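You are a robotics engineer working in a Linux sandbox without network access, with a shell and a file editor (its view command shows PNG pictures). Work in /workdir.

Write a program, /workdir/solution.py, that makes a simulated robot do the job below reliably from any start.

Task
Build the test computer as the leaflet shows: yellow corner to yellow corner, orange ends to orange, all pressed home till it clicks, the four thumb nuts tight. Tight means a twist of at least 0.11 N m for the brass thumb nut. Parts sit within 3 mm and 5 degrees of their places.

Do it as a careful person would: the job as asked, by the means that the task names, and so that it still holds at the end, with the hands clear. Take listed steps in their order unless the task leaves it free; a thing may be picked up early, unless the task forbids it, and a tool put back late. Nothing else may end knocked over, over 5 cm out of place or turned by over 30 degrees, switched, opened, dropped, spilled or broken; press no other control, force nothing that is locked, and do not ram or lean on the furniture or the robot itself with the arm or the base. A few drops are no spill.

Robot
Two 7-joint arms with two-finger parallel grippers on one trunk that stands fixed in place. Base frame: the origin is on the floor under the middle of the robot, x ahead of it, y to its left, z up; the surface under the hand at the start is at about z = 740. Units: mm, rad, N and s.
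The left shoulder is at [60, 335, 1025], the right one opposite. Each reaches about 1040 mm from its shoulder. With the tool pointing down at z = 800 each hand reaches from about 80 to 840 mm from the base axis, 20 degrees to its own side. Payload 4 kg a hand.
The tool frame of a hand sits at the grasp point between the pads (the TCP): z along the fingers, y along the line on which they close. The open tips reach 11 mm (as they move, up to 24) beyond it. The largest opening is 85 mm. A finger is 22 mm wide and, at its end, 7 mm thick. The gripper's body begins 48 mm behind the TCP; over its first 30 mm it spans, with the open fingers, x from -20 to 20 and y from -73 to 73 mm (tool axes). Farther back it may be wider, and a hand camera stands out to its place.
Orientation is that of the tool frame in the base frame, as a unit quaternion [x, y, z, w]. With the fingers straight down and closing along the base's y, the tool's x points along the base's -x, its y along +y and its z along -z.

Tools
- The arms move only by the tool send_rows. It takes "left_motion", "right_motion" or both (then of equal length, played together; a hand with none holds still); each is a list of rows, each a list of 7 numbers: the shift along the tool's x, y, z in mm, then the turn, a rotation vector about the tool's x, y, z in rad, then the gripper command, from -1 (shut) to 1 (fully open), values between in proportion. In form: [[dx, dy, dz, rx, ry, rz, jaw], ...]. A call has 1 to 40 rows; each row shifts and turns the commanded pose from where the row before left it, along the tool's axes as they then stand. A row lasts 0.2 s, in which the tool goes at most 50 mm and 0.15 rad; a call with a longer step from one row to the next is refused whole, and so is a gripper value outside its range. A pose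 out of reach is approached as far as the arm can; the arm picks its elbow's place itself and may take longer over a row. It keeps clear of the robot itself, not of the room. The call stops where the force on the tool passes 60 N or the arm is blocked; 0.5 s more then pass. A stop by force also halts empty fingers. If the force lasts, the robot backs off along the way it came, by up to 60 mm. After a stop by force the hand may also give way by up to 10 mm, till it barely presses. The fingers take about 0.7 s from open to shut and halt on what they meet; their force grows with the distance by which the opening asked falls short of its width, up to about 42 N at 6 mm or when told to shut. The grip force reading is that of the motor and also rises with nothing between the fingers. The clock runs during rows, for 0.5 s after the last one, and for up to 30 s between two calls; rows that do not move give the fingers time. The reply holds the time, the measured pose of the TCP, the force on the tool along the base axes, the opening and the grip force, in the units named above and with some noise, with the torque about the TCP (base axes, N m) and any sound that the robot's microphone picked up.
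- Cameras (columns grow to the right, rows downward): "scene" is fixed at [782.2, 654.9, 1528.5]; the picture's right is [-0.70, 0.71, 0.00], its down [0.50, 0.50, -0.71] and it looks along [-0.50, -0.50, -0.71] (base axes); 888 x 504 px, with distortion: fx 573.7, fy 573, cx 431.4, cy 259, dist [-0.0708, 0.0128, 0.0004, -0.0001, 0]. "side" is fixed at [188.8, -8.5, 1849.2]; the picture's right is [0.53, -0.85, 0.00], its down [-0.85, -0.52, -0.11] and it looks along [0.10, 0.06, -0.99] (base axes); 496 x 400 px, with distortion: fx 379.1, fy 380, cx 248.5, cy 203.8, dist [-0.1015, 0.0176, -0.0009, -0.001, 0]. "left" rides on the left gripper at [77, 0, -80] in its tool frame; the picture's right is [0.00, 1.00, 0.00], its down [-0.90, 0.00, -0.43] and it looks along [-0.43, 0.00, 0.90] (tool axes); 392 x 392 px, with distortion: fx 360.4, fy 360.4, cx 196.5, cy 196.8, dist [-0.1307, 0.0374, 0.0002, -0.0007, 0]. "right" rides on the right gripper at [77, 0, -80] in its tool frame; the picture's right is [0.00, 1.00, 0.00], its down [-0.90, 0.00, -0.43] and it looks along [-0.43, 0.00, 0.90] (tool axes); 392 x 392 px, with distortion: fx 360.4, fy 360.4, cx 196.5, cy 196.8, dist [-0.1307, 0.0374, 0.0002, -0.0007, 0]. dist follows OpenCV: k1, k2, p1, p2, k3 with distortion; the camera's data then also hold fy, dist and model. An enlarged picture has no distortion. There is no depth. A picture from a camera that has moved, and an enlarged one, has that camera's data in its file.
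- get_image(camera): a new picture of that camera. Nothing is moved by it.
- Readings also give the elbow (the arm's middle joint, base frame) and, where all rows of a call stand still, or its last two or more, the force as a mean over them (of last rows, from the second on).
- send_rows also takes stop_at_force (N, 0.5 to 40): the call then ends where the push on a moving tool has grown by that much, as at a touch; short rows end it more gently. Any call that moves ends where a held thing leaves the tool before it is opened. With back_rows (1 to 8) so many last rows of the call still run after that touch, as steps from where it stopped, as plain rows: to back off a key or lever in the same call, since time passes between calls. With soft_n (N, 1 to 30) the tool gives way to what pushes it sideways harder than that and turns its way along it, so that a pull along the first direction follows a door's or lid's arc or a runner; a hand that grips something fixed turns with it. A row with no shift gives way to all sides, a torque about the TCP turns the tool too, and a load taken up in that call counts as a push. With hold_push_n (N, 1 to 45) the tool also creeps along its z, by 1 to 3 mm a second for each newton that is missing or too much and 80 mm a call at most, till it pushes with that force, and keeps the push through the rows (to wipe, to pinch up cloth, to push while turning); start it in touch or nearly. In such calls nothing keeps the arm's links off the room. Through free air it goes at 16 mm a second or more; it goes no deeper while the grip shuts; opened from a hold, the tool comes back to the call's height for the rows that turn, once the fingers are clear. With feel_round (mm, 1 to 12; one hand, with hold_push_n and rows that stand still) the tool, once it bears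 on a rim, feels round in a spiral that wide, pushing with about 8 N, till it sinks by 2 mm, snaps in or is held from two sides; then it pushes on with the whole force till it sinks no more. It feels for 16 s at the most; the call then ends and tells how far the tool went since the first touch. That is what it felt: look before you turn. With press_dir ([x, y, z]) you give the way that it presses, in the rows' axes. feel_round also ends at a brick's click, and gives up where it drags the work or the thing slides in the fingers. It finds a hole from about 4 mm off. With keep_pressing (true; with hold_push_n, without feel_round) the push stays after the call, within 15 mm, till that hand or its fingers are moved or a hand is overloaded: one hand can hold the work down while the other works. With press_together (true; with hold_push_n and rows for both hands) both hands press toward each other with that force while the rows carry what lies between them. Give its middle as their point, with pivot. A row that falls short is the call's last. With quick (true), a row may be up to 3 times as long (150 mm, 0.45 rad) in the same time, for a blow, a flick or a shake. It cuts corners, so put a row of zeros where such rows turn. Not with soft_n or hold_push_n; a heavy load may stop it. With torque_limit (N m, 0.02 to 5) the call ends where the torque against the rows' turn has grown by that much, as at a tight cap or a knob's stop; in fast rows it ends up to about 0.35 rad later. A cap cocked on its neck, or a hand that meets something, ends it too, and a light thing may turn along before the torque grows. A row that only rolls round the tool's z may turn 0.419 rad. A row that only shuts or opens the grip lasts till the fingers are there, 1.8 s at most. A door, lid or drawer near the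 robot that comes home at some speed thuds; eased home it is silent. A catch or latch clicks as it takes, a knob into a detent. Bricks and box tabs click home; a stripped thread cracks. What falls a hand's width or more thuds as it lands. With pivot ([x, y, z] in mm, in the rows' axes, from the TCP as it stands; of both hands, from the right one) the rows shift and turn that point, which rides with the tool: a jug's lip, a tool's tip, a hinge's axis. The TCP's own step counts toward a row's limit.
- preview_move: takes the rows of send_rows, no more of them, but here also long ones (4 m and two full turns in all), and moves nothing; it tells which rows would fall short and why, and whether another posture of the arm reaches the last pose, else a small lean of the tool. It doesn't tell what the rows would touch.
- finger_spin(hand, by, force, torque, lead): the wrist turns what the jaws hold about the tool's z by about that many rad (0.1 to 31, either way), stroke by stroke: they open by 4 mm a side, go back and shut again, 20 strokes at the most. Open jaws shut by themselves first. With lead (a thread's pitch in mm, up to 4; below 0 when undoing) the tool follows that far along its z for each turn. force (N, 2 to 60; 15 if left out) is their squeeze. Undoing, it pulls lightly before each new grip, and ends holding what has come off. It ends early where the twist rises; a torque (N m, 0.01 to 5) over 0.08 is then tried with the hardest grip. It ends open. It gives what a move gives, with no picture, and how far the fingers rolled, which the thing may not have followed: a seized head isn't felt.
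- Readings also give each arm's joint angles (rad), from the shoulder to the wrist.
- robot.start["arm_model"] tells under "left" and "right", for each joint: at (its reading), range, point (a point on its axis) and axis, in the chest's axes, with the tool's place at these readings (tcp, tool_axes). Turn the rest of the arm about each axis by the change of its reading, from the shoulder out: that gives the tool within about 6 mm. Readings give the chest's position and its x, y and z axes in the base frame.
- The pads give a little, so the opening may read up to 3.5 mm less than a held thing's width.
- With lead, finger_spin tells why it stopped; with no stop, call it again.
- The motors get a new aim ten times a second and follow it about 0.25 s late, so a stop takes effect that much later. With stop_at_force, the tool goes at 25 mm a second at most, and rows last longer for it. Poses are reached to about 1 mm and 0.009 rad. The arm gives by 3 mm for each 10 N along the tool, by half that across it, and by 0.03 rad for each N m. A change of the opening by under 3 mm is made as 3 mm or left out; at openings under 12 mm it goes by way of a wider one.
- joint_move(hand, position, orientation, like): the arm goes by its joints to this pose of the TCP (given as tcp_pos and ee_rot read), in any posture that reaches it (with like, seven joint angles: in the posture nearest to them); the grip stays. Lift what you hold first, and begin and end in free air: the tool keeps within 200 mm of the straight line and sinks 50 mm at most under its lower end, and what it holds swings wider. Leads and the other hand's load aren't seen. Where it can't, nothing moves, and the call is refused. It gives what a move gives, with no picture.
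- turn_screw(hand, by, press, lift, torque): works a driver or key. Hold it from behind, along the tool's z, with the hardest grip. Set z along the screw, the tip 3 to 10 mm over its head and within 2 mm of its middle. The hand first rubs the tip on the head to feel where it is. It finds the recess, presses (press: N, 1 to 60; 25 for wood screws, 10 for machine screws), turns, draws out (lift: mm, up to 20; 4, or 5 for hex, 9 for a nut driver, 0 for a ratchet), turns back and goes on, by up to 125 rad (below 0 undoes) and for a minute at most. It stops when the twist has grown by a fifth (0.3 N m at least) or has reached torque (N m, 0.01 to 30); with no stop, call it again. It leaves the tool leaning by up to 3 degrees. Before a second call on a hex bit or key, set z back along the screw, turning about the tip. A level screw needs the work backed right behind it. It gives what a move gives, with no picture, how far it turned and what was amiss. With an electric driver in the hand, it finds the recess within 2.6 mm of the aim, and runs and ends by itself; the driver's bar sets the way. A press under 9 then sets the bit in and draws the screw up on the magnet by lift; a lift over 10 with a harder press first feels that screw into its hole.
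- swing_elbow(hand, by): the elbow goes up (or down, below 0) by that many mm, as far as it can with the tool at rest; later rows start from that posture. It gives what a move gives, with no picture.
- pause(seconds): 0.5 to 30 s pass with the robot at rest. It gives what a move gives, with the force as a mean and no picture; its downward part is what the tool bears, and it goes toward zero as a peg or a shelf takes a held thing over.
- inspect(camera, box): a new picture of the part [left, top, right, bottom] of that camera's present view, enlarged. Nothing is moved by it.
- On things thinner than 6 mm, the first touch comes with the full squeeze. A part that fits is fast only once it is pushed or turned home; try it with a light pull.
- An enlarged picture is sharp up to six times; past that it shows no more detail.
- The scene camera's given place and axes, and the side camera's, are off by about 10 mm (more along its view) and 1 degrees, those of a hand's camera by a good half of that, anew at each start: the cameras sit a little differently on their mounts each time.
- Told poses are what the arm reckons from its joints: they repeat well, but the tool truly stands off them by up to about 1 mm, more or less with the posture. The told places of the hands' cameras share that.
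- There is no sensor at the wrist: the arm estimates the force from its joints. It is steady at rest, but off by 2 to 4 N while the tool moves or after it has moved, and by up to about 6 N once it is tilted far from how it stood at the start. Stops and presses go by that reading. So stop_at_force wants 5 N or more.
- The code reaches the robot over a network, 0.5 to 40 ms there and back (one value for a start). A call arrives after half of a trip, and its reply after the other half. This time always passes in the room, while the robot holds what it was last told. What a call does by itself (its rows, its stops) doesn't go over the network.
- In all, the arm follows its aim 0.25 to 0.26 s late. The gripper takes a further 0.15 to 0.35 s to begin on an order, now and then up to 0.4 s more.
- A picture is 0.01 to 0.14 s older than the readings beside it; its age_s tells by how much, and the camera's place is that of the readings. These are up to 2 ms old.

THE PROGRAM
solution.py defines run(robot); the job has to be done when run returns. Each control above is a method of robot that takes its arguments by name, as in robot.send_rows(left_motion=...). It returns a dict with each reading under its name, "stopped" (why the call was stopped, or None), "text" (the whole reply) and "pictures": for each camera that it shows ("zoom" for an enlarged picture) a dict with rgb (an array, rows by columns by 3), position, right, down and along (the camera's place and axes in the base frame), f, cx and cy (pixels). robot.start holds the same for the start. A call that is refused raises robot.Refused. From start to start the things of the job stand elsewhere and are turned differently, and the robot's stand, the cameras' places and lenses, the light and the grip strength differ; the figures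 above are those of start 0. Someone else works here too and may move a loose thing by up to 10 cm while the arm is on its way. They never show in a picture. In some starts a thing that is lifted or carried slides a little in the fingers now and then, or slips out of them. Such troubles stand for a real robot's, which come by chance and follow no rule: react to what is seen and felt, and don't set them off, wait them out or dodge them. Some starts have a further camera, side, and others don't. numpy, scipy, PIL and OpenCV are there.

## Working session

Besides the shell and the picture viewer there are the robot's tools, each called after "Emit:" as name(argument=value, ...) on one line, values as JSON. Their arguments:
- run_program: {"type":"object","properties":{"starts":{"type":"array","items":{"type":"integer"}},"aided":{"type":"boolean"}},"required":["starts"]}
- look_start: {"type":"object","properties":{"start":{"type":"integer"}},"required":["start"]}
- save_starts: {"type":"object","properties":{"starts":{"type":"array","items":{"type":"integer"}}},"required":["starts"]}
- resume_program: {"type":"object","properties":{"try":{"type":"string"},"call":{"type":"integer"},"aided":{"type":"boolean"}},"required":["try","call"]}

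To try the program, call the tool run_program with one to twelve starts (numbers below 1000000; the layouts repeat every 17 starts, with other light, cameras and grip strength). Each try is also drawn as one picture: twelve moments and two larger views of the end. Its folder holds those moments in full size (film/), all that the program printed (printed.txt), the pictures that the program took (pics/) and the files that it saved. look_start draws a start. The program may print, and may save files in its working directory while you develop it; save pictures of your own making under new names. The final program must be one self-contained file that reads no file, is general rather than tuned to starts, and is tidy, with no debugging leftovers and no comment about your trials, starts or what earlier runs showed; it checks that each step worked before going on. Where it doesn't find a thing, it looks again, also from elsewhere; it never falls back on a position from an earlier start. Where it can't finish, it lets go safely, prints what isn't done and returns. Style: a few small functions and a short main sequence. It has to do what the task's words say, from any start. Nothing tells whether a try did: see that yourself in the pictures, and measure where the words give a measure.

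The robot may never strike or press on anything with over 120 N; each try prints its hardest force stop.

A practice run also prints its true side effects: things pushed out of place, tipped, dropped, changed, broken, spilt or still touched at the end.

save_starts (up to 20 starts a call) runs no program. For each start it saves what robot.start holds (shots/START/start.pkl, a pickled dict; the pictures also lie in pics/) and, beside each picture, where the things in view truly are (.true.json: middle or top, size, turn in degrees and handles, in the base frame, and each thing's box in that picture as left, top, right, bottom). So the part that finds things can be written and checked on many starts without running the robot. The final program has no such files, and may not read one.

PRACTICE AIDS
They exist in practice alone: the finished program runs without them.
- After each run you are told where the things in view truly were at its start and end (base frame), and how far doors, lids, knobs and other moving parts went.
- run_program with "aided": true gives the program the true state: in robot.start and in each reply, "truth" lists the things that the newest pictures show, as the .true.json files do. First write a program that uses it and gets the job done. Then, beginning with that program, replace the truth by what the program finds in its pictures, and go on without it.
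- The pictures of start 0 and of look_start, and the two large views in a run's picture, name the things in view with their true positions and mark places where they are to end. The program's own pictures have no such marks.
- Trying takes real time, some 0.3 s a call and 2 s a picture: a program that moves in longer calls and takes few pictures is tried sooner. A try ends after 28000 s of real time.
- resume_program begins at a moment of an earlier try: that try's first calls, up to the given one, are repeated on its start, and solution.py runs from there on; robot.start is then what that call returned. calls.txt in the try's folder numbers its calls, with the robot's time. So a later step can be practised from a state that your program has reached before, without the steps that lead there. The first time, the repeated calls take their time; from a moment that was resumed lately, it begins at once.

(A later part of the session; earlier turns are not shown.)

```bash
cd /workdir; cat w/src/d_arm.py w/src/f_find.py
```

```text
# ---------------------------------------------------------------- one arm with its gripper and camera

class Linkage:
    """The kinematics of one arm, in the base frame."""

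    def __init__(self, start, side):
        model, chest = start["arm_model"][side], np.array(start["chest position"])
        self.zero, self.limits = np.array(model["at"]), np.array(model["range"])
        self.points, self.axes = np.array(model["point"]) + chest, unit(np.array(model["axis"]))
        self.tool = shift(*(chest + model["tcp"]))
        self.tool[:3, :3] = np.array(model["tool_axes"]).T
        self.shoulder = self.points[1]

    def forward(self, q):
        """The tool's pose, and a point and the direction of each joint's axis."""
        turns = Rotation.from_rotvec(self.axes * (q - self.zero)[:, None]).as_matrix()
        R, t, points, axes = np.eye(3), np.zeros(3), np.zeros((7, 3)), np.zeros((7, 3))
        for i in range(7):
            points[i], axes[i] = R @ self.points[i] + t, R @ self.axes[i]
            R = R @ turns[i]
            t = points[i] - R @ self.points[i]
        T = shift(*t)
        T[:3, :3] = R
        return T @ self.tool, points, axes

    def solve(self, T):
        """Joint angles with the elbow up that reach T well inside their ranges, or None."""
        wrist = carry(T, (0, 0, -310)) - self.shoulder
        length = np.linalg.norm(wrist)
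        if not 255 < length < 722:
            return None
        bend = np.arccos((length ** 2 - 421 ** 2 - 314 ** 2) / (2 * 421 * 314))
        lean = np.arccos(wrist[2] / length) - np.arcsin(314 * np.sin(bend) / length)
        q = np.array([np.arctan2(wrist[1], wrist[0]) * self.axes[0, 2], lean, 0, bend, 0, np.pi - lean - bend, 0])
        for _ in range(25):
            now, points, axes = self.forward(q)
            error = np.r_[(T[:3, 3] - now[:3, 3]) / 300, untwist(T @ inv(now))[3:]]
            if np.abs(error).max() < 1e-3:
                q = (q + np.pi) % (2 * np.pi) - np.pi
                if q[5] < 0:
                    q[4:] = (q[4:] * (1, -1, 1) + (2 * np.pi, np.pi, 2 * np.pi)) % (2 * np.pi) - np.pi
                room = np.minimum(q - self.limits[:, 0], self.limits[:, 1] - q)
                return q if np.all(room > (0.3, 0.2, 0, 0.04, 0.3, 0.1, 0.25)) and q[5] > 0.3 else None
            J = np.delete(np.c_[np.cross(axes, now[:3, 3] - points) / 300, axes], 2, axis=0)
            step = np.linalg.solve(J @ J.T + 1e-3 * np.eye(6), J @ error)
            q += np.insert(step / max(1, np.abs(step).max()), 2, 0)
        return None

    def limbs(self, q):
        """The upper arm and the forearm as boxes."""
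        _, points, axes = self.forward(q)
        rows = []
        for A, B, hinge in ((points[1], points[3], axes[1]), (points[3], points[5], axes[3])):
            along = unit(B - A)
            across = unit(np.cross(along, hinge))
            rows.append(np.r_[(A + B) / 2, 48, 68, np.linalg.norm(B - A) / 2 + 45, across, np.cross(along, across), along])
        return np.array(rows)

    def raised(self, T, height):
        """The pose that much higher, drawn in as far as the arm's length asks."""
        wrist = carry(T, (0, 0, -310)) + (0, 0, height) - self.shoulder
        excess = np.linalg.norm(wrist[:2]) - np.sqrt(max(715 ** 2 - wrist[2] ** 2, 0))
        return shift(*-unit(wrist[:2]) * np.clip(excess, 0, height), height) @ T

    def sweep(self, A, qa, B, qb):
        """Tool poses with their joint angles from A to B, along a straight line in joint angles."""
        fine = [self.forward(qa + (qb - qa) * s)[0] for s in np.linspace(0, 1, 9)]
        n = int(max(max(d / 45, a / 7.8) for d, a in map(apart, fine, fine[1:])) * 8) + 1
        first, last = untwist(inv(fine[0]) @ A), untwist(inv(fine[-1]) @ B)
        return [(self.forward(qa + (qb - qa) * s)[0] @ twist(first + (last - first) * s), qa + (qb - qa) * s) for s in np.linspace(0, 1, n + 1)[1:]]


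MOUNT = shift(77, 0, -80) @ turn("y", -25.45) @ turn("z", 90)
REST, BERTH = np.array([-0.4, 0.05, 0, 1.65, 0, 1.44, 0]), Solid([box(230, 230, (-310, 125))])


def bare(narrow, wide):
    """The solids of an empty gripper, with their poses in the tool's frame."""
    return [(fingers(narrow, wide), SAME), (WRIST, SAME)]


class Link:
    """The robot with its latest readings."""

    def __init__(self, robot):
        self.robot, self.readings, self.clicks = robot, robot.start, 0

    def act(self, control, **arguments):
        try:
            self.readings = getattr(self.robot, control)(**arguments)
        except self.robot.Refused as refusal:
            raise Trouble(f"{control} was refused: {refusal}")
        self.clicks += len(re.findall("snap|click", str(self.readings.get("heard"))))
        return self.readings


class Hand:
    def __init__(self, link, side):
        self.link, self.side = link, side
        self.arm = Linkage(link.readings, side)
        self.lens = link.readings["pictures"][side]
        self.mount, self.white, self.opening = MOUNT, cast(self.lens["rgb"]), 85.0
        self.part = self.move = self.held = self.barred = None

    def read(self, name):
        return np.array(self.link.readings[f"{self.side}_{name}"], float)

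    def tool(self):
        T = shift(*self.read("tcp_pos"))
        T[:3, :3] = Rotation.from_quat(self.read("ee_rot")).as_matrix()
        return T

    def send(self, steps, **options):
        rows = [[*map(float, step), self.opening / 42.5 - 1] for step in steps]
        reply = self.link.act("send_rows", **{f"{self.side}_motion": rows}, **options)
        if self.part and self.read("width") < 1.5:
            part, self.part = self.part, None
            part.last = self.tool() @ self.held
            raise Trouble(f"the {part.name} has left the fingers")
        return reply

    def follow(self, poses, stride=48, rest=1, **options):
        """Move through the poses; gives the last reply."""
        poses, steps = [self.tool(), *poses], []
        for A, B in zip(poses, poses[1:]):
            v = untwist(inv(A) @ B)
            n = int(np.ceil(max(np.linalg.norm(v[:3]) / stride, np.linalg.norm(v[3:]) / 0.145) - 1e-4))
            steps += [np.r_[v[:3] / n @ twist(v * i / n)[:3, :3], v[3:] / n] for i in range(n)]
        steps += [np.zeros(6)] * max(rest, not steps)
        for i in range(0, len(steps), 40):
            reply = self.send(steps[i:i + 40], **options)
            if reply["stopped"]:
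                break
        return reply

    def settle(self, T):
        """Go to T in a straight line and take out what is left of the error."""
        for _ in range(3):
            self.follow([T], stride=12)
            distance, angle = apart(self.tool(), T)
            if distance < 0.35 and angle < 0.3:
                break

    def feel(self, T, force, stride=1.2):
        """Creep toward T till the push has grown by force; tells whether it did."""
        return bool(self.follow([T], stride, rest=0, stop_at_force=force)["stopped"])

    def resting_place(self):
        return self.arm.forward(np.r_[REST[:6], np.clip(self.read("joint angles")[6], -2.5, 2.5)])[0]

    def cross(self, poses):
        """Follow a long way in stages, raising the elbow wherever it has sunk."""
        for stage in np.array_split(poses, len(poses) // 22 + 1) if poses else ():
            if len(poses) > 6 and abs(self.read("joint angles")[2]) > 0.5:
                self.link.act("swing_elbow", hand=self.side, by=300)
            stopped = self.follow(stage)["stopped"]
            if stopped:
                self.follow([], rest=4)
                raise Trouble(f"the {self.side} arm was stopped: {stopped}")

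    def load(self, with_part=True):
        """The solids that ride with the tool, with their poses in its frame."""
        width = round(float(self.read("width")))
        return bare(width, width) + ([(self.part.solid, self.held)] if self.part and with_part else [])

    def boxes(self):
        return np.vstack([self.arm.limbs(self.read("joint angles")), *(solid.at(self.tool() @ T) for solid, T in self.load())])

    def set_jaws(self, opening):
        if opening != self.opening:
            self.opening = float(opening)
            self.send([np.zeros(6)])

    def look(self, point, radius, screens=()):
        """An enlarged picture of a ball round the point."""
        ray = carry(inv(self.tool() @ self.mount), point)
        flat, (k1, k2) = ray[:2] / ray[2], self.lens["dist"][:2]
        square = min(flat @ flat, 1.0)
        centre = self.lens["f"] * flat * (1 + k1 * square + k2 * square ** 2) + (self.lens["cx"], self.lens["cy"])
        size = np.array(self.lens["rgb"].shape[1::-1])
        half = np.clip(self.lens["f"] * radius / ray[2], 32, size.min() / 2)
        centre = np.clip(centre, half, size - half)
        window = [int(round(v)) for v in (*(centre - half), *(centre + half))]
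        picture = self.link.robot.inspect(camera=self.side, box=window)["pictures"]["zoom"]
        T = shift(*self.read("tcp_pos"))
        T[:3, :3] = Rotation.from_matrix(np.c_[picture["right"], picture["down"], picture["along"]] @ MOUNT[:3, :3].T).as_matrix()
        view = View(picture, T @ self.mount, self.white, screens)
        view.tool = T
        return view


def viewpoint(point, distance, bearing, slant):
    """The tool pose from which the camera sees the point, looking toward bearing at slant degrees from plumb."""
    return shift(*point) @ turn("z", bearing) @ turn("y", -slant) @ DOWN @ turn("z", 90) @ shift(z=-distance) @ inv(MOUNT)


# ---------------------------------------------------------------- finding things

SEEN, RECOGNISED, CLEAR = 0.28, 0.36, 0.43  # scores of a fit
STATIONS = [(x, y, MAT) for x in (-110, 130) for y in (-330, -110, 110, 330)]
Clue = collections.namedtuple("Clue", "area colour spot rise")


def fit_mount(hand):
    """How the camera sits on the gripper, from the look of the open fingers; with the score of that fit."""
    views = [hand.look(carry(hand.tool(), (4, side * 45, -6)), 26) for side in (-1, 1)]
    for view in views:
        view.pose = SAME
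    found = [inv(MOUNT) @ PAD_AXES]
    for depth, reach, cell in ((24, 12, 0.8), (4, 2, 0.4)):
        found = search(OPEN_PADS, [shift(z=d) @ found[0] for d in np.linspace(-depth, depth, 25)], views, (reach, reach, 0), cell, 3)
    guesses = [T @ shift(y=along) for T in found for along in (-5, 0, 5)]
    T, score = max((fit(OPEN_PADS, T, views, 1, (10, 10, 10, 2, 2, 2), 0.001, 16) for T in guesses), key=lambda found: found[1])
    return PAD_AXES @ inv(T), score


def calibrate(hand):
    """Roll the hand till its fingers stand out from what is behind them, and learn the camera's place."""
    q, fits = hand.read("joint angles"), []
    hand.follow([], rest=3)
    for roll in np.sign(q[6]) * np.array([1.6, 0.6, -0.4, -1.4, -2.4]):
        fits.append(fit_mount(hand))
        if fits[-1][1] > CLEAR + 0.03:
            break
        hand.follow([hand.arm.forward(np.r_[q[:6], roll])[0]], rest=3)
    hand.mount, score = max(fits, key=lambda found: found[1])
    if score < SEEN:
        raise Trouble(f"the {hand.side} camera does not show its fingers")


def visit(bench, point, distance, bearings, slants, without):
    """Take a camera to a free viewpoint with the point in sight; gives that hand and the bearing it looks toward."""
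    obstacles, options = bench.obstacles(), []
    for hand, (rank, degrees), bearing in itertools.product(bench.hands, enumerate(slants), bearings):
        T = viewpoint(point, distance, bearing, degrees)
        q = None if hand.part else hand.arm.solve(T)
        if q is not None:
            options.append((rank + effort(hand, q) + (hand is not bench.active), hand, bearing, T))
    holders = [(solid, hand.tool() @ P) for hand in bench.hands if hand.part for solid, P in hand.load(False)]
    screens = [(solid, inv(P)) for solid, P in bench.things(*without) + holders if solid not in (UNSEEN, FLOORING, *without)]
    for _, hand, bearing, T in sorted(options, key=lambda option: option[0]):
        eye = (T @ hand.mount)[:3, 3]
        hidden = any(solid.hides(*carry(back, [[point + 12 * unit(eye - point)], [eye]]), 2)[0] for solid, back in screens)
        if not hidden and clearance(T, obstacles, bare(0, 85)) > 12 and posture(hand, T, obstacles) is not None:
            with contextlib.suppress(Trouble):
                travel(bench, hand, T)
                hand.opening = 85
                hand.follow([], rest=1 + 4 * (hand.read("width") < 80))
                return hand, bearing
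    return None, None


def survey(bench, point, radius, count, *without, slants=(35, 45, 25, 12), bearings=ROUND):
    """Views of a ball round the point from up to count different sides."""
    views = []
    for _ in range(count):
        hand, bearing = visit(bench, point, min(245 + radius, 380), bearings, slants, without)
        if hand is None:
            break
        views.append(bench.look(hand, point, radius, *without))
        bearings = [other for other in bearings if abs((other - bearing + 180) % 360 - 180) > 59]
    return views


def refit(bench, hand, solid, T, loose, reach=1.5, without=(), axes=SAME, focus=None):
    """Look at a solid that is within reach mm of T; gives its fitted pose and the score of the fit."""
    point, radius = focus or (carry(T, solid.middle), solid.radius + reach + 3)
    view, guesses = bench.look(hand, point, radius, *without), [T]
    if axes is SAME and slant(view.pose) > 55:
        axes = view.pose
    if reach > 2:
        tiles = [shift(*axes[:3, :2] @ place) @ T for place in itertools.product((-reach / 1.5, 0, reach / 1.5), repeat=2)]
        guesses += search(solid, tiles, [view], (reach / 3, reach / 3, 0), reach / 6.1, 3, axes)
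    fits = [fit(solid, guess, [view], min(reach, 2), loose, rounds=16, axes=axes) for guess in guesses]
    return max(fits, key=lambda found: found[1] - apart(found[0], T)[0] / 60)


def find_kit(bench):
    """Spot the mat with its holders in a whole picture, then measure the plate from close by."""
    tiles = [shift(x, y, 740 - TABLE) @ turn("z", a) for x in range(240, 720, 70) for y in range(-560, 500, 70) for a in range(-24, 25, 4)]
    for camera, first in sorted(bench.link.robot.start["pictures"].items(), key=lambda item: item[0] != "scene"):
        picture = bench.link.robot.inspect(camera=camera, box=[0, 0, *first["rgb"].shape[1::-1]])["pictures"]["zoom"]
        pose = shift(*picture["position"])
        pose[:3, :3] = np.c_[picture["right"], picture["down"], picture["along"]]
        bench.frame = T = search(KIT, tiles, [View(picture, pose, cast(picture["rgb"]))], (40, 40, 0), 10)[0]
        views = survey(bench, carry(T, (10, -12, -14)), 200, 3, PLATE, HOLDERS)
        for solid, span, cell in ((KIT, 4, 6), (PLATE, 1, 2.5)) if views else ():
            poses = [T @ shift(4 * cell * x, 4 * cell * y, 2 * cell * z) @ turn("z", cell * k / 3)
                     for x in range(-span, span + 1) for y in range(-span, span + 1) for z in (-1, 0, 1) for k in range(-2, 3)]
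            T = search(solid, poses, views, (2 * cell, 2 * cell, 0), cell)[0]
        bench.frame, score = fit(PLATE, T, views, 4, (20, 20, 20, 0.001, 0.001, 5), 0.5, 20)
        if score > CLEAR:
            return
    raise Trouble("the test frame was not found")


def find_leaflet(bench):
    """Narrow the strip behind the mat, which the hands keep out of, down to where the leaflet stands."""
    views = [view for y in (-190, 190) for view in survey(bench, carry(bench.frame, (200, y, TABLE)), 200, 1, LEAFLET_STRIP)]
    guesses = [bench.frame @ shift(235, y, TABLE) @ turn("z", a) @ turn("y", -slope)
               for y in range(-150, 151, 30) for a in range(-10, 11, 2) for slope in range(40, 71, 5)]
    if len(views) == 2:
        T, score = fit(LEAFLET, search(LEAFLET, guesses, views, (40, 16, 0), 4)[0], views, 6, (20, 20, 3, 1, 5, 5), 0.5, 20)
        if score > CLEAR:
            bench.leaflet = LEAFLET_STAND, inv(bench.frame) @ T @ turn("y", -6)


def confirm(bench, part):
    """Look closely whether the part is where it is thought to be; if not, it counts as lost."""
    solid, score = part.solid, 0
    views = survey(bench, carry(part.pose, solid.middle), solid.radius + 12, 2, part)
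    if views:
        guesses = [search(solid, [part.pose @ turn("z", degrees + off) for off in (-3, 0, 3)], views, (5, 5, 0), solid.radius / 50 + 0.3)[0]
                   for degrees in range(0, 360 // len(part.turns), 90)]
        T, score = max((fit(solid, guess, views, 1.5, (5, 5, 0.2, 3, 3, 5), 0.6) for guess in guesses),
                       key=lambda found: found[1] * colouring(solid, found[0], views))
    if score > RECOGNISED:
        part.pose = T
    else:
        part.lose()


def clues(bench, view, own, parts):
    """Patches of the parts' colours that no known thing accounts for."""
    open_ground = (FLOORING, HOLDERS, BOARD, PLATE) if bench.board.seated else (FLOORING, HOLDERS)
    view.screens = [(solid, T) for solid, T in bench.things() + own if solid not in (WRIST, *open_ground)]
    floor, eye, found = bench.frame[2, 3] + TABLE + 5, view.pose[:3, 3], []
    scale = view.f * np.cos(np.radians(slant(view.pose))) / (eye[2] - floor)
    for colour in {colour for part in parts for colour in part.solid.painted} - {"pale"}:
        mask = (view.mask(colour) & (view.mask("grey") | (colour != "black"))).astype(np.uint8)
        spots = view.on_level(np.c_[columns, rows], floor)
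        mask[rows, columns] = view.shows(spots, 4) & (carry(inv(bench.frame), spots)[:, 0] > TABLE_EDGE + 1)
        mask = cv2.morphologyEx(mask, cv2.MORPH_OPEN, np.ones((int(2.5 * scale) + 1,) * 2, np.uint8))
        _, _, stats, centres = cv2.connectedComponentsWithStats(mask)
        for area, centre in zip(stats[1:, 4] / scale ** 2, centres[1:]):
            spot = view.on_level(centre, bench.frame[2, 3] + 4)
            if not (bench.board.seated and np.all(np.abs(carry(inv(bench.frame), spot)[:2]) < (95, 105))):
                spot = view.on_level(centre, floor)
            found.append(Clue(area, colour, spot, (eye - spot) / (eye - spot)[2]))
    return found


def suspects(parts, clue, least):
    """One missing part of each kind that could show as this clue, with at least that share of its colour in sight."""
    return list({part.solid: part for part in reversed(parts) if part.pose is None and clue.colour in part.solid.painted
                 and least < clue.area / np.sort(np.ptp(part.solid.paint(clue.colour), axis=0))[1:].prod() < 3}.values())


def examine(bench, parts, clue):
    radius = max(part.solid.radius for part in parts)
    views = survey(bench, clue.spot + clue.rise * radius / 2, 12 + 1.6 * radius, 3)
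    if len(views) > 1:
        T, score, part = max(((*recognise(part, views, clue, bench.likelihood), part) for part in parts), key=lambda found: found[1])
        if score > (SEEN if part.large else RECOGNISED):
            part.pose = T


def locate(bench, parts):
    """Search the bench for the missing parts: first where they last were, and each round from other sides."""
    for least, slants, bearings in ((0.25, (8, 20, 32), ROUND), (0.15, (30, 20, 40), ROUND[:6]), (0.1, (30, 20, 40), ROUND[6:])):
        places, tried = [carry(bench.frame, station) for station in STATIONS], []
        hints = [np.r_[carry(part.last, part.solid.middle)[:2], places[0][2]] for part in parts if part.pose is None and part.last is not None]
        place = None
        while (hints or places) and any(part.pose is None for part in parts):
            place = hints.pop() if hints else places.pop(np.argmin([np.linalg.norm(other - (other if place is None else place)) for other in places]))
            for view in survey(bench, place, 200, 1, BOARD, PLATE, HOLDERS, slants=slants, bearings=bearings):
                own = bench.carried()
                while fresh := [clue for clue in clues(bench, view, own, parts) if suspects(parts, clue, least)
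                                and all(np.linalg.norm(clue.spot - other.spot) > 12 for other in tried)]:
                    tried.append(min(fresh, key=lambda clue: np.linalg.norm(clue.spot - place) / clue.area))
                    examine(bench, suspects(parts, tried[-1], least), tried[-1])


def watch(bench):
    """Make sure that the tall loose parts are still where they were, as the hands pass close by them."""
    tall = [part for part in bench.parts if part.solid in (COOLER, FAN, CARD) and part.pose is not None and not part.seated]
    views = tall and survey(bench, np.mean([carry(part.pose, part.solid.middle) for part in tall], axis=0), 200, 1, *tall, slants=(20, 8, 32))
    for part, view in itertools.product(tall, views):
        view.screens = [(solid, T) for solid, T in bench.things(part) if solid not in (FLOORING, FURNITURE)]
        if fit(part.solid, part.pose, [view], 1.5, (1, 1, 0.1, 1, 1, 1), 0.5)[1] < CLEAR:
            confirm(bench, part)
    locate(bench, tall)


def take_stock(bench):
    """Find all the parts, the tall ones first, so that the hands keep clear of them."""
    for part in bench.parts:
        part.pose = None if part.home is None else bench.frame @ part.home
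    for large in (True, False):
        group = [part for part in bench.parts if part.large == large]
        for part in group:
            if part.pose is not None:
                confirm(bench, part)
        locate(bench, group)
```

```bash
cd /workdir; cat w/src/b_models.py; cat w/dev.py
```

```text
# ---------------------------------------------------------------- the gripper, in the tool's frame

def tip_reach(opening):
    return np.sqrt(57.49 ** 2 - (opening / 2 - 5.6) ** 2) - 33


@functools.cache
def fingers(narrow, wide):
    """The room that the fingers take between two openings."""
    near, far, pieces = tip_reach(wide), tip_reach(narrow), [box(40, 138, (-100, -58)), box(30, 60, (-70, -46))]
    for s in (-1, 1):
        inner, outer = s * narrow / 2, s * wide / 2
        pieces += [box(22, (inner, outer + s * 6.5), (near - 38, far - 3)), box(16, (inner, outer + s * 6.5), (far - 3, far)),
                   box(15, (inner, outer + s * 11), (near - 38, far - 6.5)), box(15, (inner, outer + s * 13.2), (near - 38, far - 9.5)),
                   *(box(width, (inner, s * (wide / 2 + 32 + max(37 - wide / 2, 0) * share)), (-70, far - back))
                     for width, back, share in ((30, 38, 0.15), (38, 54, 0.45), (38, 68, 0.75)))]
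    return Solid(pieces)


WRIST = Solid([box(78, 80, (-150, -95)), box((-58, 0), 50, (-122, -82)),
               box((0, 102), 34, (-130, -81)), box(96, 110, (-310, -140)), box((0, 85), 92, (-170, -132))])
SIGHT, SIGHT_PLACE = Solid([box(14, 18, (-130, -28))]), shift(z=20) @ turn("y", -37)
PALM = Solid([box(30, 60, (-70, -36))])
PAD_AXES = turn("x", 90)
OPEN_PADS = Solid([piece for s in (-1, 1) for piece in (
    box(22, (-26.5, 6), (s * 42.6, s * 44.1)), box(22, (-26.5, 6), (s * 44.1, s * 49.1)),
    box(12, (5.9, 11), (s * 42.6, s * 49.1)), *(rod(x, 6, 10, (s * 42.6, s * 49.1)) for x in (-6, 6)))], spacing=0.5)


# ---------------------------------------------------------------- the bench, in the frame of the seated board

TABLE, MAT, TABLE_EDGE = -38.2, -27.2, -200
STUDS = [(52, -96), (86, 96), (-86, 96), (-86, -68)]
POST = (81.1, -116.1)
PLATE = Solid([box((-107.6, 127.6), (-146.6, 122.6), (-21.6, -13.6)), rod(*POST, 10.6, (-13.6, 79.3)), rod(*POST, 3.7, (79.3, 87.5)),
               *(rod(*stud, 8.4, (-13.6, -1.6)) for stud in STUDS), *(rod(*stud, 3.8, (-1.6, 8.2)) for stud in STUDS)],
              [block(0, y, 121, 41, (-13.6, -13.6)) for y in (-60, 0, 60)], 1.5)
STUD = Solid([rod(0, 0, 3.8, (0, 8.2))], [rod(0, 0, 1.7, (10.4, 10.4))], 0.25)
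HOLDERS = Solid([block(x, y, dx, dy, (MAT, MAT + height)) for x, y, dx, dy, height in (
    (-58.2, -207.1, 26, 26, 13.6), (-62.2, -289.1, 48, 48, 15), (-62.2, -372.1, 20, 20, 8.6), (-128.2, -207.1, 18, 36, 9),
    (-128.2, -262.1, 19, 27.5, 10), (-128.2, -317.1, 18, 25.5, 10), (-128.2, -372.1, 20, 27.5, 13), (54.8, -227.1, 44, 44, 8),
    (54.8, -295.1, 95, 40.5, 12), (44.3, -353.1, 148, 20, 14), (44.3, -401.1, 148, 20, 14), (147.5, -274.2, 17, 96, 9.5),
    (59.8, 202.9, 152, 25, 14), (59.8, 332.9, 152, 25, 14), *((-100, y, 4, 4, 3) for y in (183, 236, 291, 347)))])
FLOORING = Solid([box((TABLE_EDGE, 700), 2000, (-100, TABLE)), box((-160, 176), (-428, 397), (TABLE, MAT))])
KIT = Solid(PLATE.pieces[1:], PLATE.drawn[len(PLATE.pieces):], 4, pink=HOLDERS.pieces, teal=FLOORING.pieces[1:], pale=PLATE.pieces[:1])
FURNITURE = Solid([box((-140, 300), (-730, -488), (TABLE, 30)), box((-170, 330), (425, 750), (TABLE, 50)),
                   box((-200, 900), (-900, -735), (TABLE, 900)), box((-600, -208), 2000, (-100, -10))])
LEAFLET = Solid([box((0, 297), 420, (-1, 0))], [], 3)
LEAFLET_STAND, LEAFLET_STRIP = (Solid([box((0, 330), width, (-100, 4))]) for width in (432, 720))
UNSEEN = Solid([box((200, 1200), 3000, (700, 900))])
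TRUNK = Solid([rod(60, 335, 110, (700, 1080)), rod(60, -335, 110, (700, 1080)), rod(0, 0, 90, (700, 1700))])


# ---------------------------------------------------------------- the parts, each upright with the end that goes in at z = 0

class Grip:
    """A bearing of the tool to a pair of faces, in the part's frame, with the width between them and how little it is liked."""

    def __init__(self, solid, pose, width, face, rolls, cost):
        self.solid, self.pose, self.width, self.face, self.rolls, self.cost = solid, pose, width, face, rolls, cost

    def shifts(self):
        """The shifts along the faces that give the pads a fair hold, and what each costs."""
        points, area = self.face
        (x, _, z), tip = carry(inv(self.pose), points).T, tip_reach(self.width)
        depths = z.min() - tip + np.linspace(2, min(np.ptp(z) + 8, 32), 24)
        moves = np.array(list(itertools.product(np.linspace(-1, 1, 13) * (x.max() + 7), [0], depths)))
        outward = np.hypot(np.maximum(np.abs(x - moves[:, :1]) - 6, 0), np.maximum(z - moves[:, 2:] - tip + 5, 0))
        hold = np.clip((4.3 - outward) / 2.3, 1e-6, 1)
        costs = 40 / (area * hold.mean(1)) + np.hypot(hold @ x, hold @ z) / hold.sum(1) / 8
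        gripper = np.vstack([solid.at(self.pose) for solid in (fingers(self.width + 1, self.width + 10), PALM, WRIST)])
        own = self.solid.at(SAME)
        own[:, 3:5] *= 1 - 0.3 * self.solid.pieces[:, 6:]
        fair = (area * hold.mean(1) > 14) & (gaps(gripper, own, moves @ self.pose[:3, :3].T) > 0.4)
        return moves[fair], costs[fair]


def grips(solid, piece, across, cost=0):
    """Grips all round a piece of the solid that close across z or across a bearing in degrees."""
    base = shift(*piece[:3]) @ (turn("x", 90) if across == "z" else turn("z", across - 90)) @ DOWN
    half = piece[3:6] * (0, 1, 1) if piece[6] else np.abs(piece[3:6] @ base[:3, :3])
    grid = np.array(list(itertools.product(np.linspace(-0.93, 0.93, 14), [0], np.linspace(-0.93, 0.93, 14))))
    face = carry(base, grid * half), np.maximum(2 * half[::2], 4).prod()
    return [Grip(solid, base @ turn("y", lean) @ turn("z", flip), round(2 * half[1], 1), face, piece[6], cost)
            for lean in range(0, 360, 10) for flip in (0, 180)]


def presses(z, opening=0, step=30):
    """Tool poses with the fingertips on a part's top, each with its opening."""
    return [(shift(z=z + tip_reach(opening)) @ turn("z", bearing) @ DOWN, opening) for bearing in range(0, 360, step)]


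class Part:
    """Seat is its place on the board, travel how far it slides in, home where its holder keeps it; with presses it clicks in."""

    def __init__(self, name, solid, holds, seat, travel, home=None, turns=(0, 180), presses=()):
        self.name, self.solid, self.travel, self.turns, self.presses = name, solid, travel, turns, presses
        self.seat, self.home = shift(*seat), home and shift(*home)
        self.pose, self.last, self.seated, self.large = None, None, False, solid.radius > 50
        self.grips = [grip for hold in holds for grip in grips(solid, *hold)]

    def lose(self):
        self.last, self.pose = self.last if self.pose is None else self.pose, None


ROUND = range(0, 360, 30)
BOARD = Solid(
    [block(-35.5, -92.6, 114.5, 23.4, (0, 32.5)), block(-34.2, -68.1, 84.5, 16.1, (0, 20.3)),
     block(-22, -5, 50.1, 50.1, (0, 3)), block(-84, 20, 9.6, 17.1, (0, 9.6)), block(47, -25, 8.7, 17.1, (0, 6.6)),
     block(40, -62, 6.4, 25, (0, 5.9)), block(47, 15, 18.1, 16.1, (0, 4)), block(72, -14.5, 7.8, 89.2, (0, 11)),
     block(83, 66, 7.7, 15.1, (0, 6.6)), block(-16, 97, 52.2, 10.2, (0, 12.5)), block(-27, -51.5, 78, 8, (0, 5)),
     *(rod(x, -5, 11.1, (0, 8)) for x in (-62, 18)), *(rod(47, y, 8.5, (0, 4)) for y in (1, 29)),
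     *(block(-7, y, 144, 6.7, (0, 7)) for y in (54, 63.5, 73, 82.5)), *(rod(x, -42, 6, (0, 7)) for x in range(-62, 9, 10))],
    [block(-22, -5, 36.2, 36.2, (3.1, 3.1)), block(-22, -5, 16, 12, (3.1, 3.1)), *(rod(*stud, 4.6, (0, 0)) for stud in STUDS)], 1.2,
    green=[box(190, 210, (-1.6, 0))])
NUT = Solid([], [rod(0, 0, 4.4, (14, 14))], 0.4, gold=[rod(0, 0, 15, (5, 14)), rod(0, 0, 9.5, (0, 5))])
PROCESSOR = Solid([], [], 0.6, gold=[block(-12.5, 12.5, 5, 5, (5, 5))], green=[box(40, 40, (0, 1.3))], pale=[box(31.7, 31.7, (1.3, 5))])
FRAME = Solid([box(56.8, 56.8, (0, 6.8))], [box(34.7, 34.7, (6.8, 6.8))], 0.8,
              red=[piece for s in (-23, 23) for z in (0, 6.8) for piece in (block(s, 0, 10, 56, (z, z)), block(0, s, 56, 10, (z, z)))])
HEAT_SINK = Solid([rod(0, y, 3.4, (0, 4)) for y in (-14, 14)], [], 0.8,
                  blue=[box(26, 36, (4, 7)), *(block(x, 0, 1.6, 36, (7, 18)) for x in np.linspace(-12.2, 12.2, 7))])
WIRELESS = Solid([], [], 0.5, gold=[box(1.0, 19.6, (0, 5.9))], pale=[box(8.3, 29.7, (5.9, 33.4))])
SECURITY = Solid([box(3, 11.6, (0, 6.5))], [], 0.4, red=[box(5.6, 15.4, (6.5, 27.7))])
BEEPER = Solid([], [rod(0, 0, 2.6, (23.7, 23.7))], 0.4, black=[rod(0, 0, 11.8, (14, 23.5)), box(5.1, 11, (6.1, 14)), box(2.5, 10, (0, 6.1))])
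BOOT_STICK = Solid([], [], 0.5, gold=[box(7.5, 16.4, (9.4, 46.7))], pale=[box(4.4, 12, (0, 9.4))])
MEMORY = Solid([], [], 1.0, orange=[box((-66.5, -50), 6, (6, 35))], pale=[box((-50, 66.3), 6, (6, 35))], gold=[box(129, 1.3, (0, 6))])
COOLER = Solid(
    [box(84, 40.2, (37.5, 107.9)), box(92, 13.4, (15, 17)), *(rod(x, y, 5.9, (20, 109.6)) for x in (-28, 28) for y in (-12, 12)),
     *(piece for x in (-40, 40) for piece in (rod(x, 0, 4.2, (0.5, 15)), rod(x, 0, 8.6, (17, 23))))], [], 1.2,
    orange=[box(34, 34, (5.9, 14))],
    black=[box(88, (20, 48.7), (29, 32)), *(piece for s in (-1, 1) for piece in (block(s * 42.8, 34.3, 2.4, 28.8, (32, 68)), block(s * 38.6, 47.5, 10.8, 2.4, (32, 68))))])
FAN = Solid([box(79.6, 25, (0, 79.6))], [], 1.0, orange=[box(32.2, 20, (79.6, 81.4))])
CARD = Solid([box((-1.6, 18.4), (-88.6, -87.6), (1.5, 77.2)), box((-1.6, 18.4), (-109.2, -87.6), (76.2, 77.2))], [rod(9.1, -101.6, 5.7, (77.2, 77.2))], 1.2,
             gold=[box(1.6, 80, (0, 8))], blue=[box(1.6, (-88.6, 60.5), (8, 66.5))], black=[box((0.8, 16.3), (-71.1, 51.1), (14.9, 65))])


def kit_parts():
    """The parts in the leaflet's order, each with the pieces by which it may be held and the ways across them."""
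    def nut(x, y, z):
        holds = [(rod(0, 0, 16, (5, 14)), a) for a in range(0, 180, 15)] + [(box(6.6, 6.6, (0, 14)), "z")]
        return Part("thumb nut", NUT, holds, (x, y, z), 9, turns=ROUND)

    def memory(y, home):
        holds = [(box(110, 6, (20, 35)), 90), *((block(x, 0, 30, 1.3, (0, 35)), "z") for x in (-45, 0, 45))]
        return Part("memory module", MEMORY, holds, (-5, y, 1.5), 6, (44.8, home, MAT), (0,), presses(35))

    def module(name, solid, seat, travel, home):
        plug, body = sorted(solid.pieces, key=lambda piece: piece[2])
        top = body[2] + body[5]
        upper = box(*2 * body[3:5], (top - 18, top))
        return Part(name, solid, [(upper, 0), (upper, 90, 1), (box(*2 * plug[3:5], (0, top)), "z", 1)], seat, travel, home, presses=presses(top))

    fins, rim = box(84, 40.2, (74, 107.9)), box(79.6, 25, (56, 79.6))
    return [
        Part("mainboard", BOARD, [(block(-20, -92.6, 30, 23.4, (19, 32.5)), 90)], (0, 0, 0), 10, (59.8, 267.9, -11.6), (0,)),
        *(nut(*stud, 0) for stud in STUDS[:3]),
        Part("processor", PROCESSOR, [(piece, a, cost) for piece, cost in zip(PROCESSOR.pieces, (4, 0)) for a in (0, 90)],
             (-22, -5, 3), 3, (-58.2, -207.1, -13.6), (0,)),
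        Part("socket frame", FRAME, [(FRAME.pieces[0], a) for a in (0, 90)], (-22, -5, 0.5), 5, (-62.2, -289.1, -17.2),
             (0, 90, 180, 270), presses(6.8, 39, 90)),
        Part("chipset heat sink", HEAT_SINK, [(box(26, 36, (4, 18)), a, cost) for a, cost in ((0, 0), (90, 0.5), ("z", 2))],
             (47, 15, 0), 4, (-62.2, -372.1, -22.6), presses=presses(18)),
        module("wireless module", WIRELESS, (40, -62, 0.3), 6, (-128.2, -207.1, -23.2)),
        module("security module", SECURITY, (47, -25, 0.5), 6, (-128.2, -262.1, -23.2)),
        Part("beeper module", BEEPER, [(BEEPER.pieces[0], a) for a in range(0, 180, 15)] + [(box(2.5, 10, (0, 23.5)), "z", 1)]
             + [(BEEPER.pieces[1], a, 2) for a in (0, 90)], (83, 66, 0.5), 6, (-128.2, -317.1, -23.2), presses=presses(23.5)),
        module("boot stick", BOOT_STICK, (-84, 20, 0.5), 9, (-128.2, -372.1, -23.2)),
        memory(63.5, -353.1), memory(82.5, -401.1),
        Part("tower cooler", COOLER, [(fins, 90), (fins, 0)], (-22, -5, 2.4), 6, (54.8, -227.1, -25.2), (0,), presses(108)),
        Part("cooler fan", FAN, [(rim, 0), (rim, 90)], (-22, 28.3, 33.8), 80, (54.8, -295.1, MAT), presses=presses(81.4)),
        Part("video card", CARD, [(box((-0.8, 16.3), (-65, 35), (45, 65)), 0), *((block(0, y, 1.6, 24, (0, 66.5)), "z") for y in (-28, 28)),
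                                  *((block(10, y, 12, 30, (14.9, 65)), "z") for y in (-55, 35))],
             (72, -14.5, 2), 9, (147.5, -274.2, MAT), (0,), presses(66.5)),
        nut(*POST, 79.3)]


import pickle, time, os, sys, glob, traceback, resource
SKIP_TIGHT, STOP_AT, ONLY, CHECKPOINTS = False, 99, None, True
LOG, RAW, META = open('log.txt', 'w'), open('raw.txt', 'w'), open('meta.pkl', 'wb')
DEG = np.array([1, 1, 1, 57.2958, 57.2958, 57.2958])
CALLS, CLOCK, STATE = [0], [0.0], {}
def note(*a):
    with np.printoptions(precision=1, suppress=True, linewidth=220):
        print('[%d %.0f c%.0f]' % (CALLS[0], CLOCK[0], time.process_time()), *[round(float(x), 2) if isinstance(x, (float, np.floating)) else x for x in a], file=LOG, flush=True)
def dv(T): return untwist(T) * DEG
def record(**k): pickle.dump(k, META); META.flush()
START = int(os.getcwd().split('start')[-1].split('_')[0]) if 'start' in os.getcwd() else 0
class Spy:
    def __init__(self, robot, start=None):
        self._r, self.start, self.Refused = robot, start or robot.start, robot.Refused
    def __getattr__(self, name):
        f = getattr(self._r, name)
        def call(**k):
            CALLS[0] += 1
            r = f(**k)
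            CLOCK[0] = r.get('time_s', CLOCK[0])
            if name not in ('inspect', 'get_image'):
                side = k.get('hand') or ('left' if 'left_motion' in k else 'right')
                opts = {a: b for a, b in k.items() if 'motion' not in a}
                rows = k.get(side + '_motion', ())
                extra = [l for l in r['text'].split('\n') if l.strip() and not l.startswith(('left_', 'right_', 'time_s', 'chest'))]
                print('[%d %.1f]' % (CALLS[0], CLOCK[0]), name, side[0], len(rows), opts or '', r[side + '_tcp_pos'], 'F', r[side + '_ft_force'], 'M', r[side + '_torque'], 'w', r[side + '_width'], r[side + '_grip_force'], 'q', r[side + '_joint angles'], *extra, file=RAW, flush=True)
                if r.get('heard'): note('    heard', r['heard'])
                if r['stopped'] and 'stop_at_force' not in k and 'feel_round' not in k and name != 'finger_spin': note('    STOPPED', name, r['stopped'])
                if 'feel_round' in k: note('    feel_round', r[side + '_tcp_pos'], r[side + '_ft_force'], *[e[:400] for e in extra])
            return r
        return call
def checkpoint(bench, label=''):
    if not CHECKPOINTS: return
    st = dict(label=label, start=bench.link.robot.start, frame=bench.frame, leaflet=(sname(bench.leaflet[0]), bench.leaflet[1]), active=bench.active and bench.active.side,
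              parts=[{k: v for k, v in vars(p).items() if k in ('pose', 'seated', 'last')} for p in bench.parts],
              hands=[dict(mount=h.mount, opening=h.opening, white=h.white) for h in bench.hands])
    st['start'] = {k: ({c: {a: (b if a != 'rgb' else np.broadcast_to(np.uint8([[[100, 100, 100]]]), b.shape[:2] + (3,))[:, :, :]) for a, b in p.items()} for c, p in v.items() if c != 'x'} if k == 'pictures' else v) for k, v in st['start'].items()}
    bench.link.act('pause', seconds=0.5)
    st['calls'], st['time'] = CALLS[0], bench.link.readings['time_s']
    import gzip; pickle.dump(st, gzip.open('state_%d_%.2f.pkl' % (CALLS[0], st['time']), 'wb'))
    note('CHECKPOINT', label, 'call', CALLS[0], 'MB', resource.getrusage(0).ru_maxrss // 1000)
_Bench = Bench
def Bench(robot):
    import gzip
    t = robot.start['time_s']
    STATE['resumed'] = t >= 1
    if t < 1:
        STATE['bench'] = _Bench(Spy(robot)); return STATE['bench']
    found = sorted(glob.glob('/workdir/runs/*_start%d/state_*.pkl' % START) + glob.glob('/workdir/runs/*_start%d_*/state_*.pkl' % START), key=lambda f: (round(abs(float(f.split('_')[-1][:-4]) - t), 1), -os.path.getmtime(f)))
    st = pickle.load(gzip.open(found[0], 'rb'))
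    note('resumed', found[0], t)
    bench = STATE['bench'] = _Bench(Spy(robot, st['start']))
    bench.link.readings, bench.frame, CALLS[0] = robot.start, st['frame'], st['calls']
    for p, d in zip(bench.parts, st['parts']): vars(p).update(d)
    for h, d in zip(bench.hands, st['hands']): vars(h).update(d)
    bench.leaflet = globals()[st['leaflet'][0]], st['leaflet'][1]
    bench.active = next((h for h in bench.hands if h.side == st['active']), None)
    return bench
def sname(solid): return next((k for k, v in globals().items() if v is solid and k.isupper()), '?')
def kit(T):
    f = STATE['bench'].frame
    return T if f is None else inv(f) @ T
def brief(T): return '%s tilt %.0f' % (np.round(kit(T)[:3, 3], 1), np.degrees(np.arccos(np.clip(T[2, 2], -1, 1))))
def wrap(name, owner=None):
    def deco(g):
        f = getattr(owner, name) if owner else globals()[name]
        h = lambda *a, **k: g(f, *a, **k)
        setattr(owner, name, h) if owner else globals().__setitem__(name, h)
    return deco
def caller(n=3):
    return sys._getframe(n).f_code.co_name
@wrap('look', Hand)
def _(f, hand, point, radius, screens=()):
    v = f(hand, point, radius, screens); v.call = CALLS[0]; STATE['view'] = v
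    record(view=v.call, pose=v.pose, tool=v.tool, white=hand.white, side=hand.side, screens=[(s.pieces, T) for s, T in screens], point=point, radius=radius, width=float(hand.read('width')))
    return v
def draw(label, solid, T, views, score=0, **more):
    record(label='%d_%s' % (CALLS[0], label), solid=sname(solid), T=T, views=[getattr(v, 'call', None) for v in views], score=score, **more)
@wrap('__init__', Trouble)
def _(f, self, *a):
    f(self, *a); note('  TROUBLE', caller(), *a)
@wrap('refit')
def _(f, bench, hand, solid, T, loose, reach=1.5, without=(), axes=SAME, focus=None):
    P, sc = f(bench, hand, solid, T, loose, reach, without, axes, focus)
    m = carry(P, solid.middle) - carry(T, solid.middle)
    note('  refit', caller(), sname(solid), 'moved', m @ axes[:3, :3], dv(P @ inv(T))[3:] @ axes[:3, :3], 'score', sc)
    draw(caller() + '_' + sname(solid), solid, P, [STATE['view']], sc, T0=T)
    return P, sc
@wrap('survey')
def _(f, *a, **k):
    STATE['views'] = v = f(*a, **k)
    if len(v) < a[3]: note('  survey', caller(), 'got', len(v), 'of', a[3])
    return v
@wrap('fit_mount')
def _(f, hand):
    M, sc = f(hand); note('mount', hand.side, dv(inv(MOUNT) @ M), sc); return M, sc
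@wrap('calibrate')
def _(f, hand):
    if not STATE['resumed']: f(hand)
@wrap('find_kit')
def _(f, bench):
    if not STATE['resumed']:
        f(bench); note('kit', dv(bench.frame)); draw('kit', PLATE, bench.frame, STATE['views'])
@wrap('find_leaflet')
def _(f, bench):
    if not STATE['resumed']:
        f(bench); T = bench.leaflet[1]; note('leaflet', sname(bench.leaflet[0]), T[:3, 3], Rotation.from_matrix(T[:3, :3]).as_euler('ZYX', True), STATE['fits'][-1][1])
@wrap('take_stock')
def _(f, bench):
    if not STATE['resumed']:
        f(bench); note('STOCK', [p.name for p in bench.parts if p.pose is None])
        record(stock=[p.pose for p in bench.parts], frame=bench.frame, leaflet=(sname(bench.leaflet[0]), bench.leaflet[1]))
@wrap('fit')
def _(f, solid, T, views, *a, **k):
    r = f(solid, T, views, *a, **k); STATE.setdefault('fits', []).append(r); STATE['fits'] = STATE['fits'][-5:]; STATE['fitviews'] = views
    if caller(2) == 'watch': STATE['watch'].append('%s %.2f' % (sname(solid), r[1]))
    return r
@wrap('confirm')
def _(f, bench, part):
    T = part.pose; STATE['fits'] = []; f(bench, part)
    P, sc = max(STATE['fits'], key=lambda r: r[1], default=(T, 0))
    note('confirm', part.name, 'LOST' if part.pose is None else dv(inv(T) @ part.pose), sc)
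    draw('confirm_' + sname(part.solid), part.solid, P if part.pose is None else part.pose, STATE['views'], sc, T0=T)
@wrap('recognise')
def _(f, part, views, clue, likelihood):
    T, sc = f(part, views, clue, likelihood)
    note('  recognise', part.name, clue.colour, '%.0f' % clue.area, np.round(carry(inv(STATE['bench'].frame), clue.spot)[:2]), len(views), 'views', sc, 'L', likelihood(part, T), brief(T), 'mid', carry(T, part.solid.middle))
    draw('recognise_' + sname(part.solid), part.solid, T, views, sc, clue=tuple(clue))
    return T, sc
def smove(m): return '%s cost %.1f w %.0f open %.0f/%.0f slant at goal %.0f' % (m.hand.side, m.cost, m.grip.width, m.opening, m.release, slant(m.goal @ m.place))
@wrap('plan', Planner)
def _(f, self):
    moves, ready = f(self)
    note('  plan', self.part.name, brief(self.part.pose), 'ready' if ready else 'DETOUR', 'slant %.0f' % slant(self.part.pose @ moves[0].place), *map(smove, moves))
    return moves, ready
@wrap('feel', Hand)
def _(f, hand, T, force, stride=1.2):
    r = f(hand, T, force, stride)
    if r or caller() not in ('grasp', 'take'): note('    feel', caller(), force, r, 'short by', (hand.tool() - T)[:3, 3], 'F', hand.read('ft_force'))
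    return r
@wrap('check_hold')
def _(f, bench, hand, doubt):
    was = hand.held; STATE['fits'] = []
    try: f(bench, hand, doubt)
    finally:
        if len(STATE['fits']) > 1:
            P, sc = max(STATE['fits'][-5:], key=lambda r: r[1]); m = hand.part.solid.middle if hand.part else np.zeros(3)
            note('  side check', len(STATE['fitviews']), 'views', sc, carry(hand.held, m) - carry(was, m), dv(hand.held @ inv(was))[3:])
            if hand.part: draw('side_' + sname(hand.part.solid), hand.part.solid, P, STATE['fitviews'], sc)
@wrap('grasp')
def _(f, bench, part, move):
    f(bench, part, move); note('  grasped', part.name, 'width', float(move.hand.read('width')), 'of', move.grip.width)
@wrap('place')
def _(f, bench, hand, doubt):
    r = f(bench, hand, doubt); note('  placed, clicked', r); return r
@wrap('withdraw')
def _(f, hand, opening):
    if hand.part: note('  release', hand.part.name, brief(hand.tool() @ hand.held), 'F', hand.read('ft_force'), 'w', float(hand.read('width')))
    f(hand, opening)
@wrap('watch')
def _(f, bench):
    STATE['watch'] = []; f(bench); note('  watch', *STATE.pop('watch'))
@wrap('tighten')
def _(f, bench, nut):
    if not SKIP_TIGHT: f(bench, nut); note('  tight')
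@wrap('build_in')
def _(f, bench, part):
    k = bench.parts.index(part)
    if part.seated or (ONLY and k not in ONLY): return
    checkpoint(bench, 'before %d %s' % (k, part.name))
    if k >= STOP_AT: raise SystemExit
    f(bench, part)
@wrap('run')
def _(f, robot):
    try: f(robot)
    except SystemExit: pass
    except Exception: note(traceback.format_exc()); print('CRASH', traceback.format_exc()[-300:])
    note('END MB', resource.getrusage(0).ru_maxrss // 1000)
```

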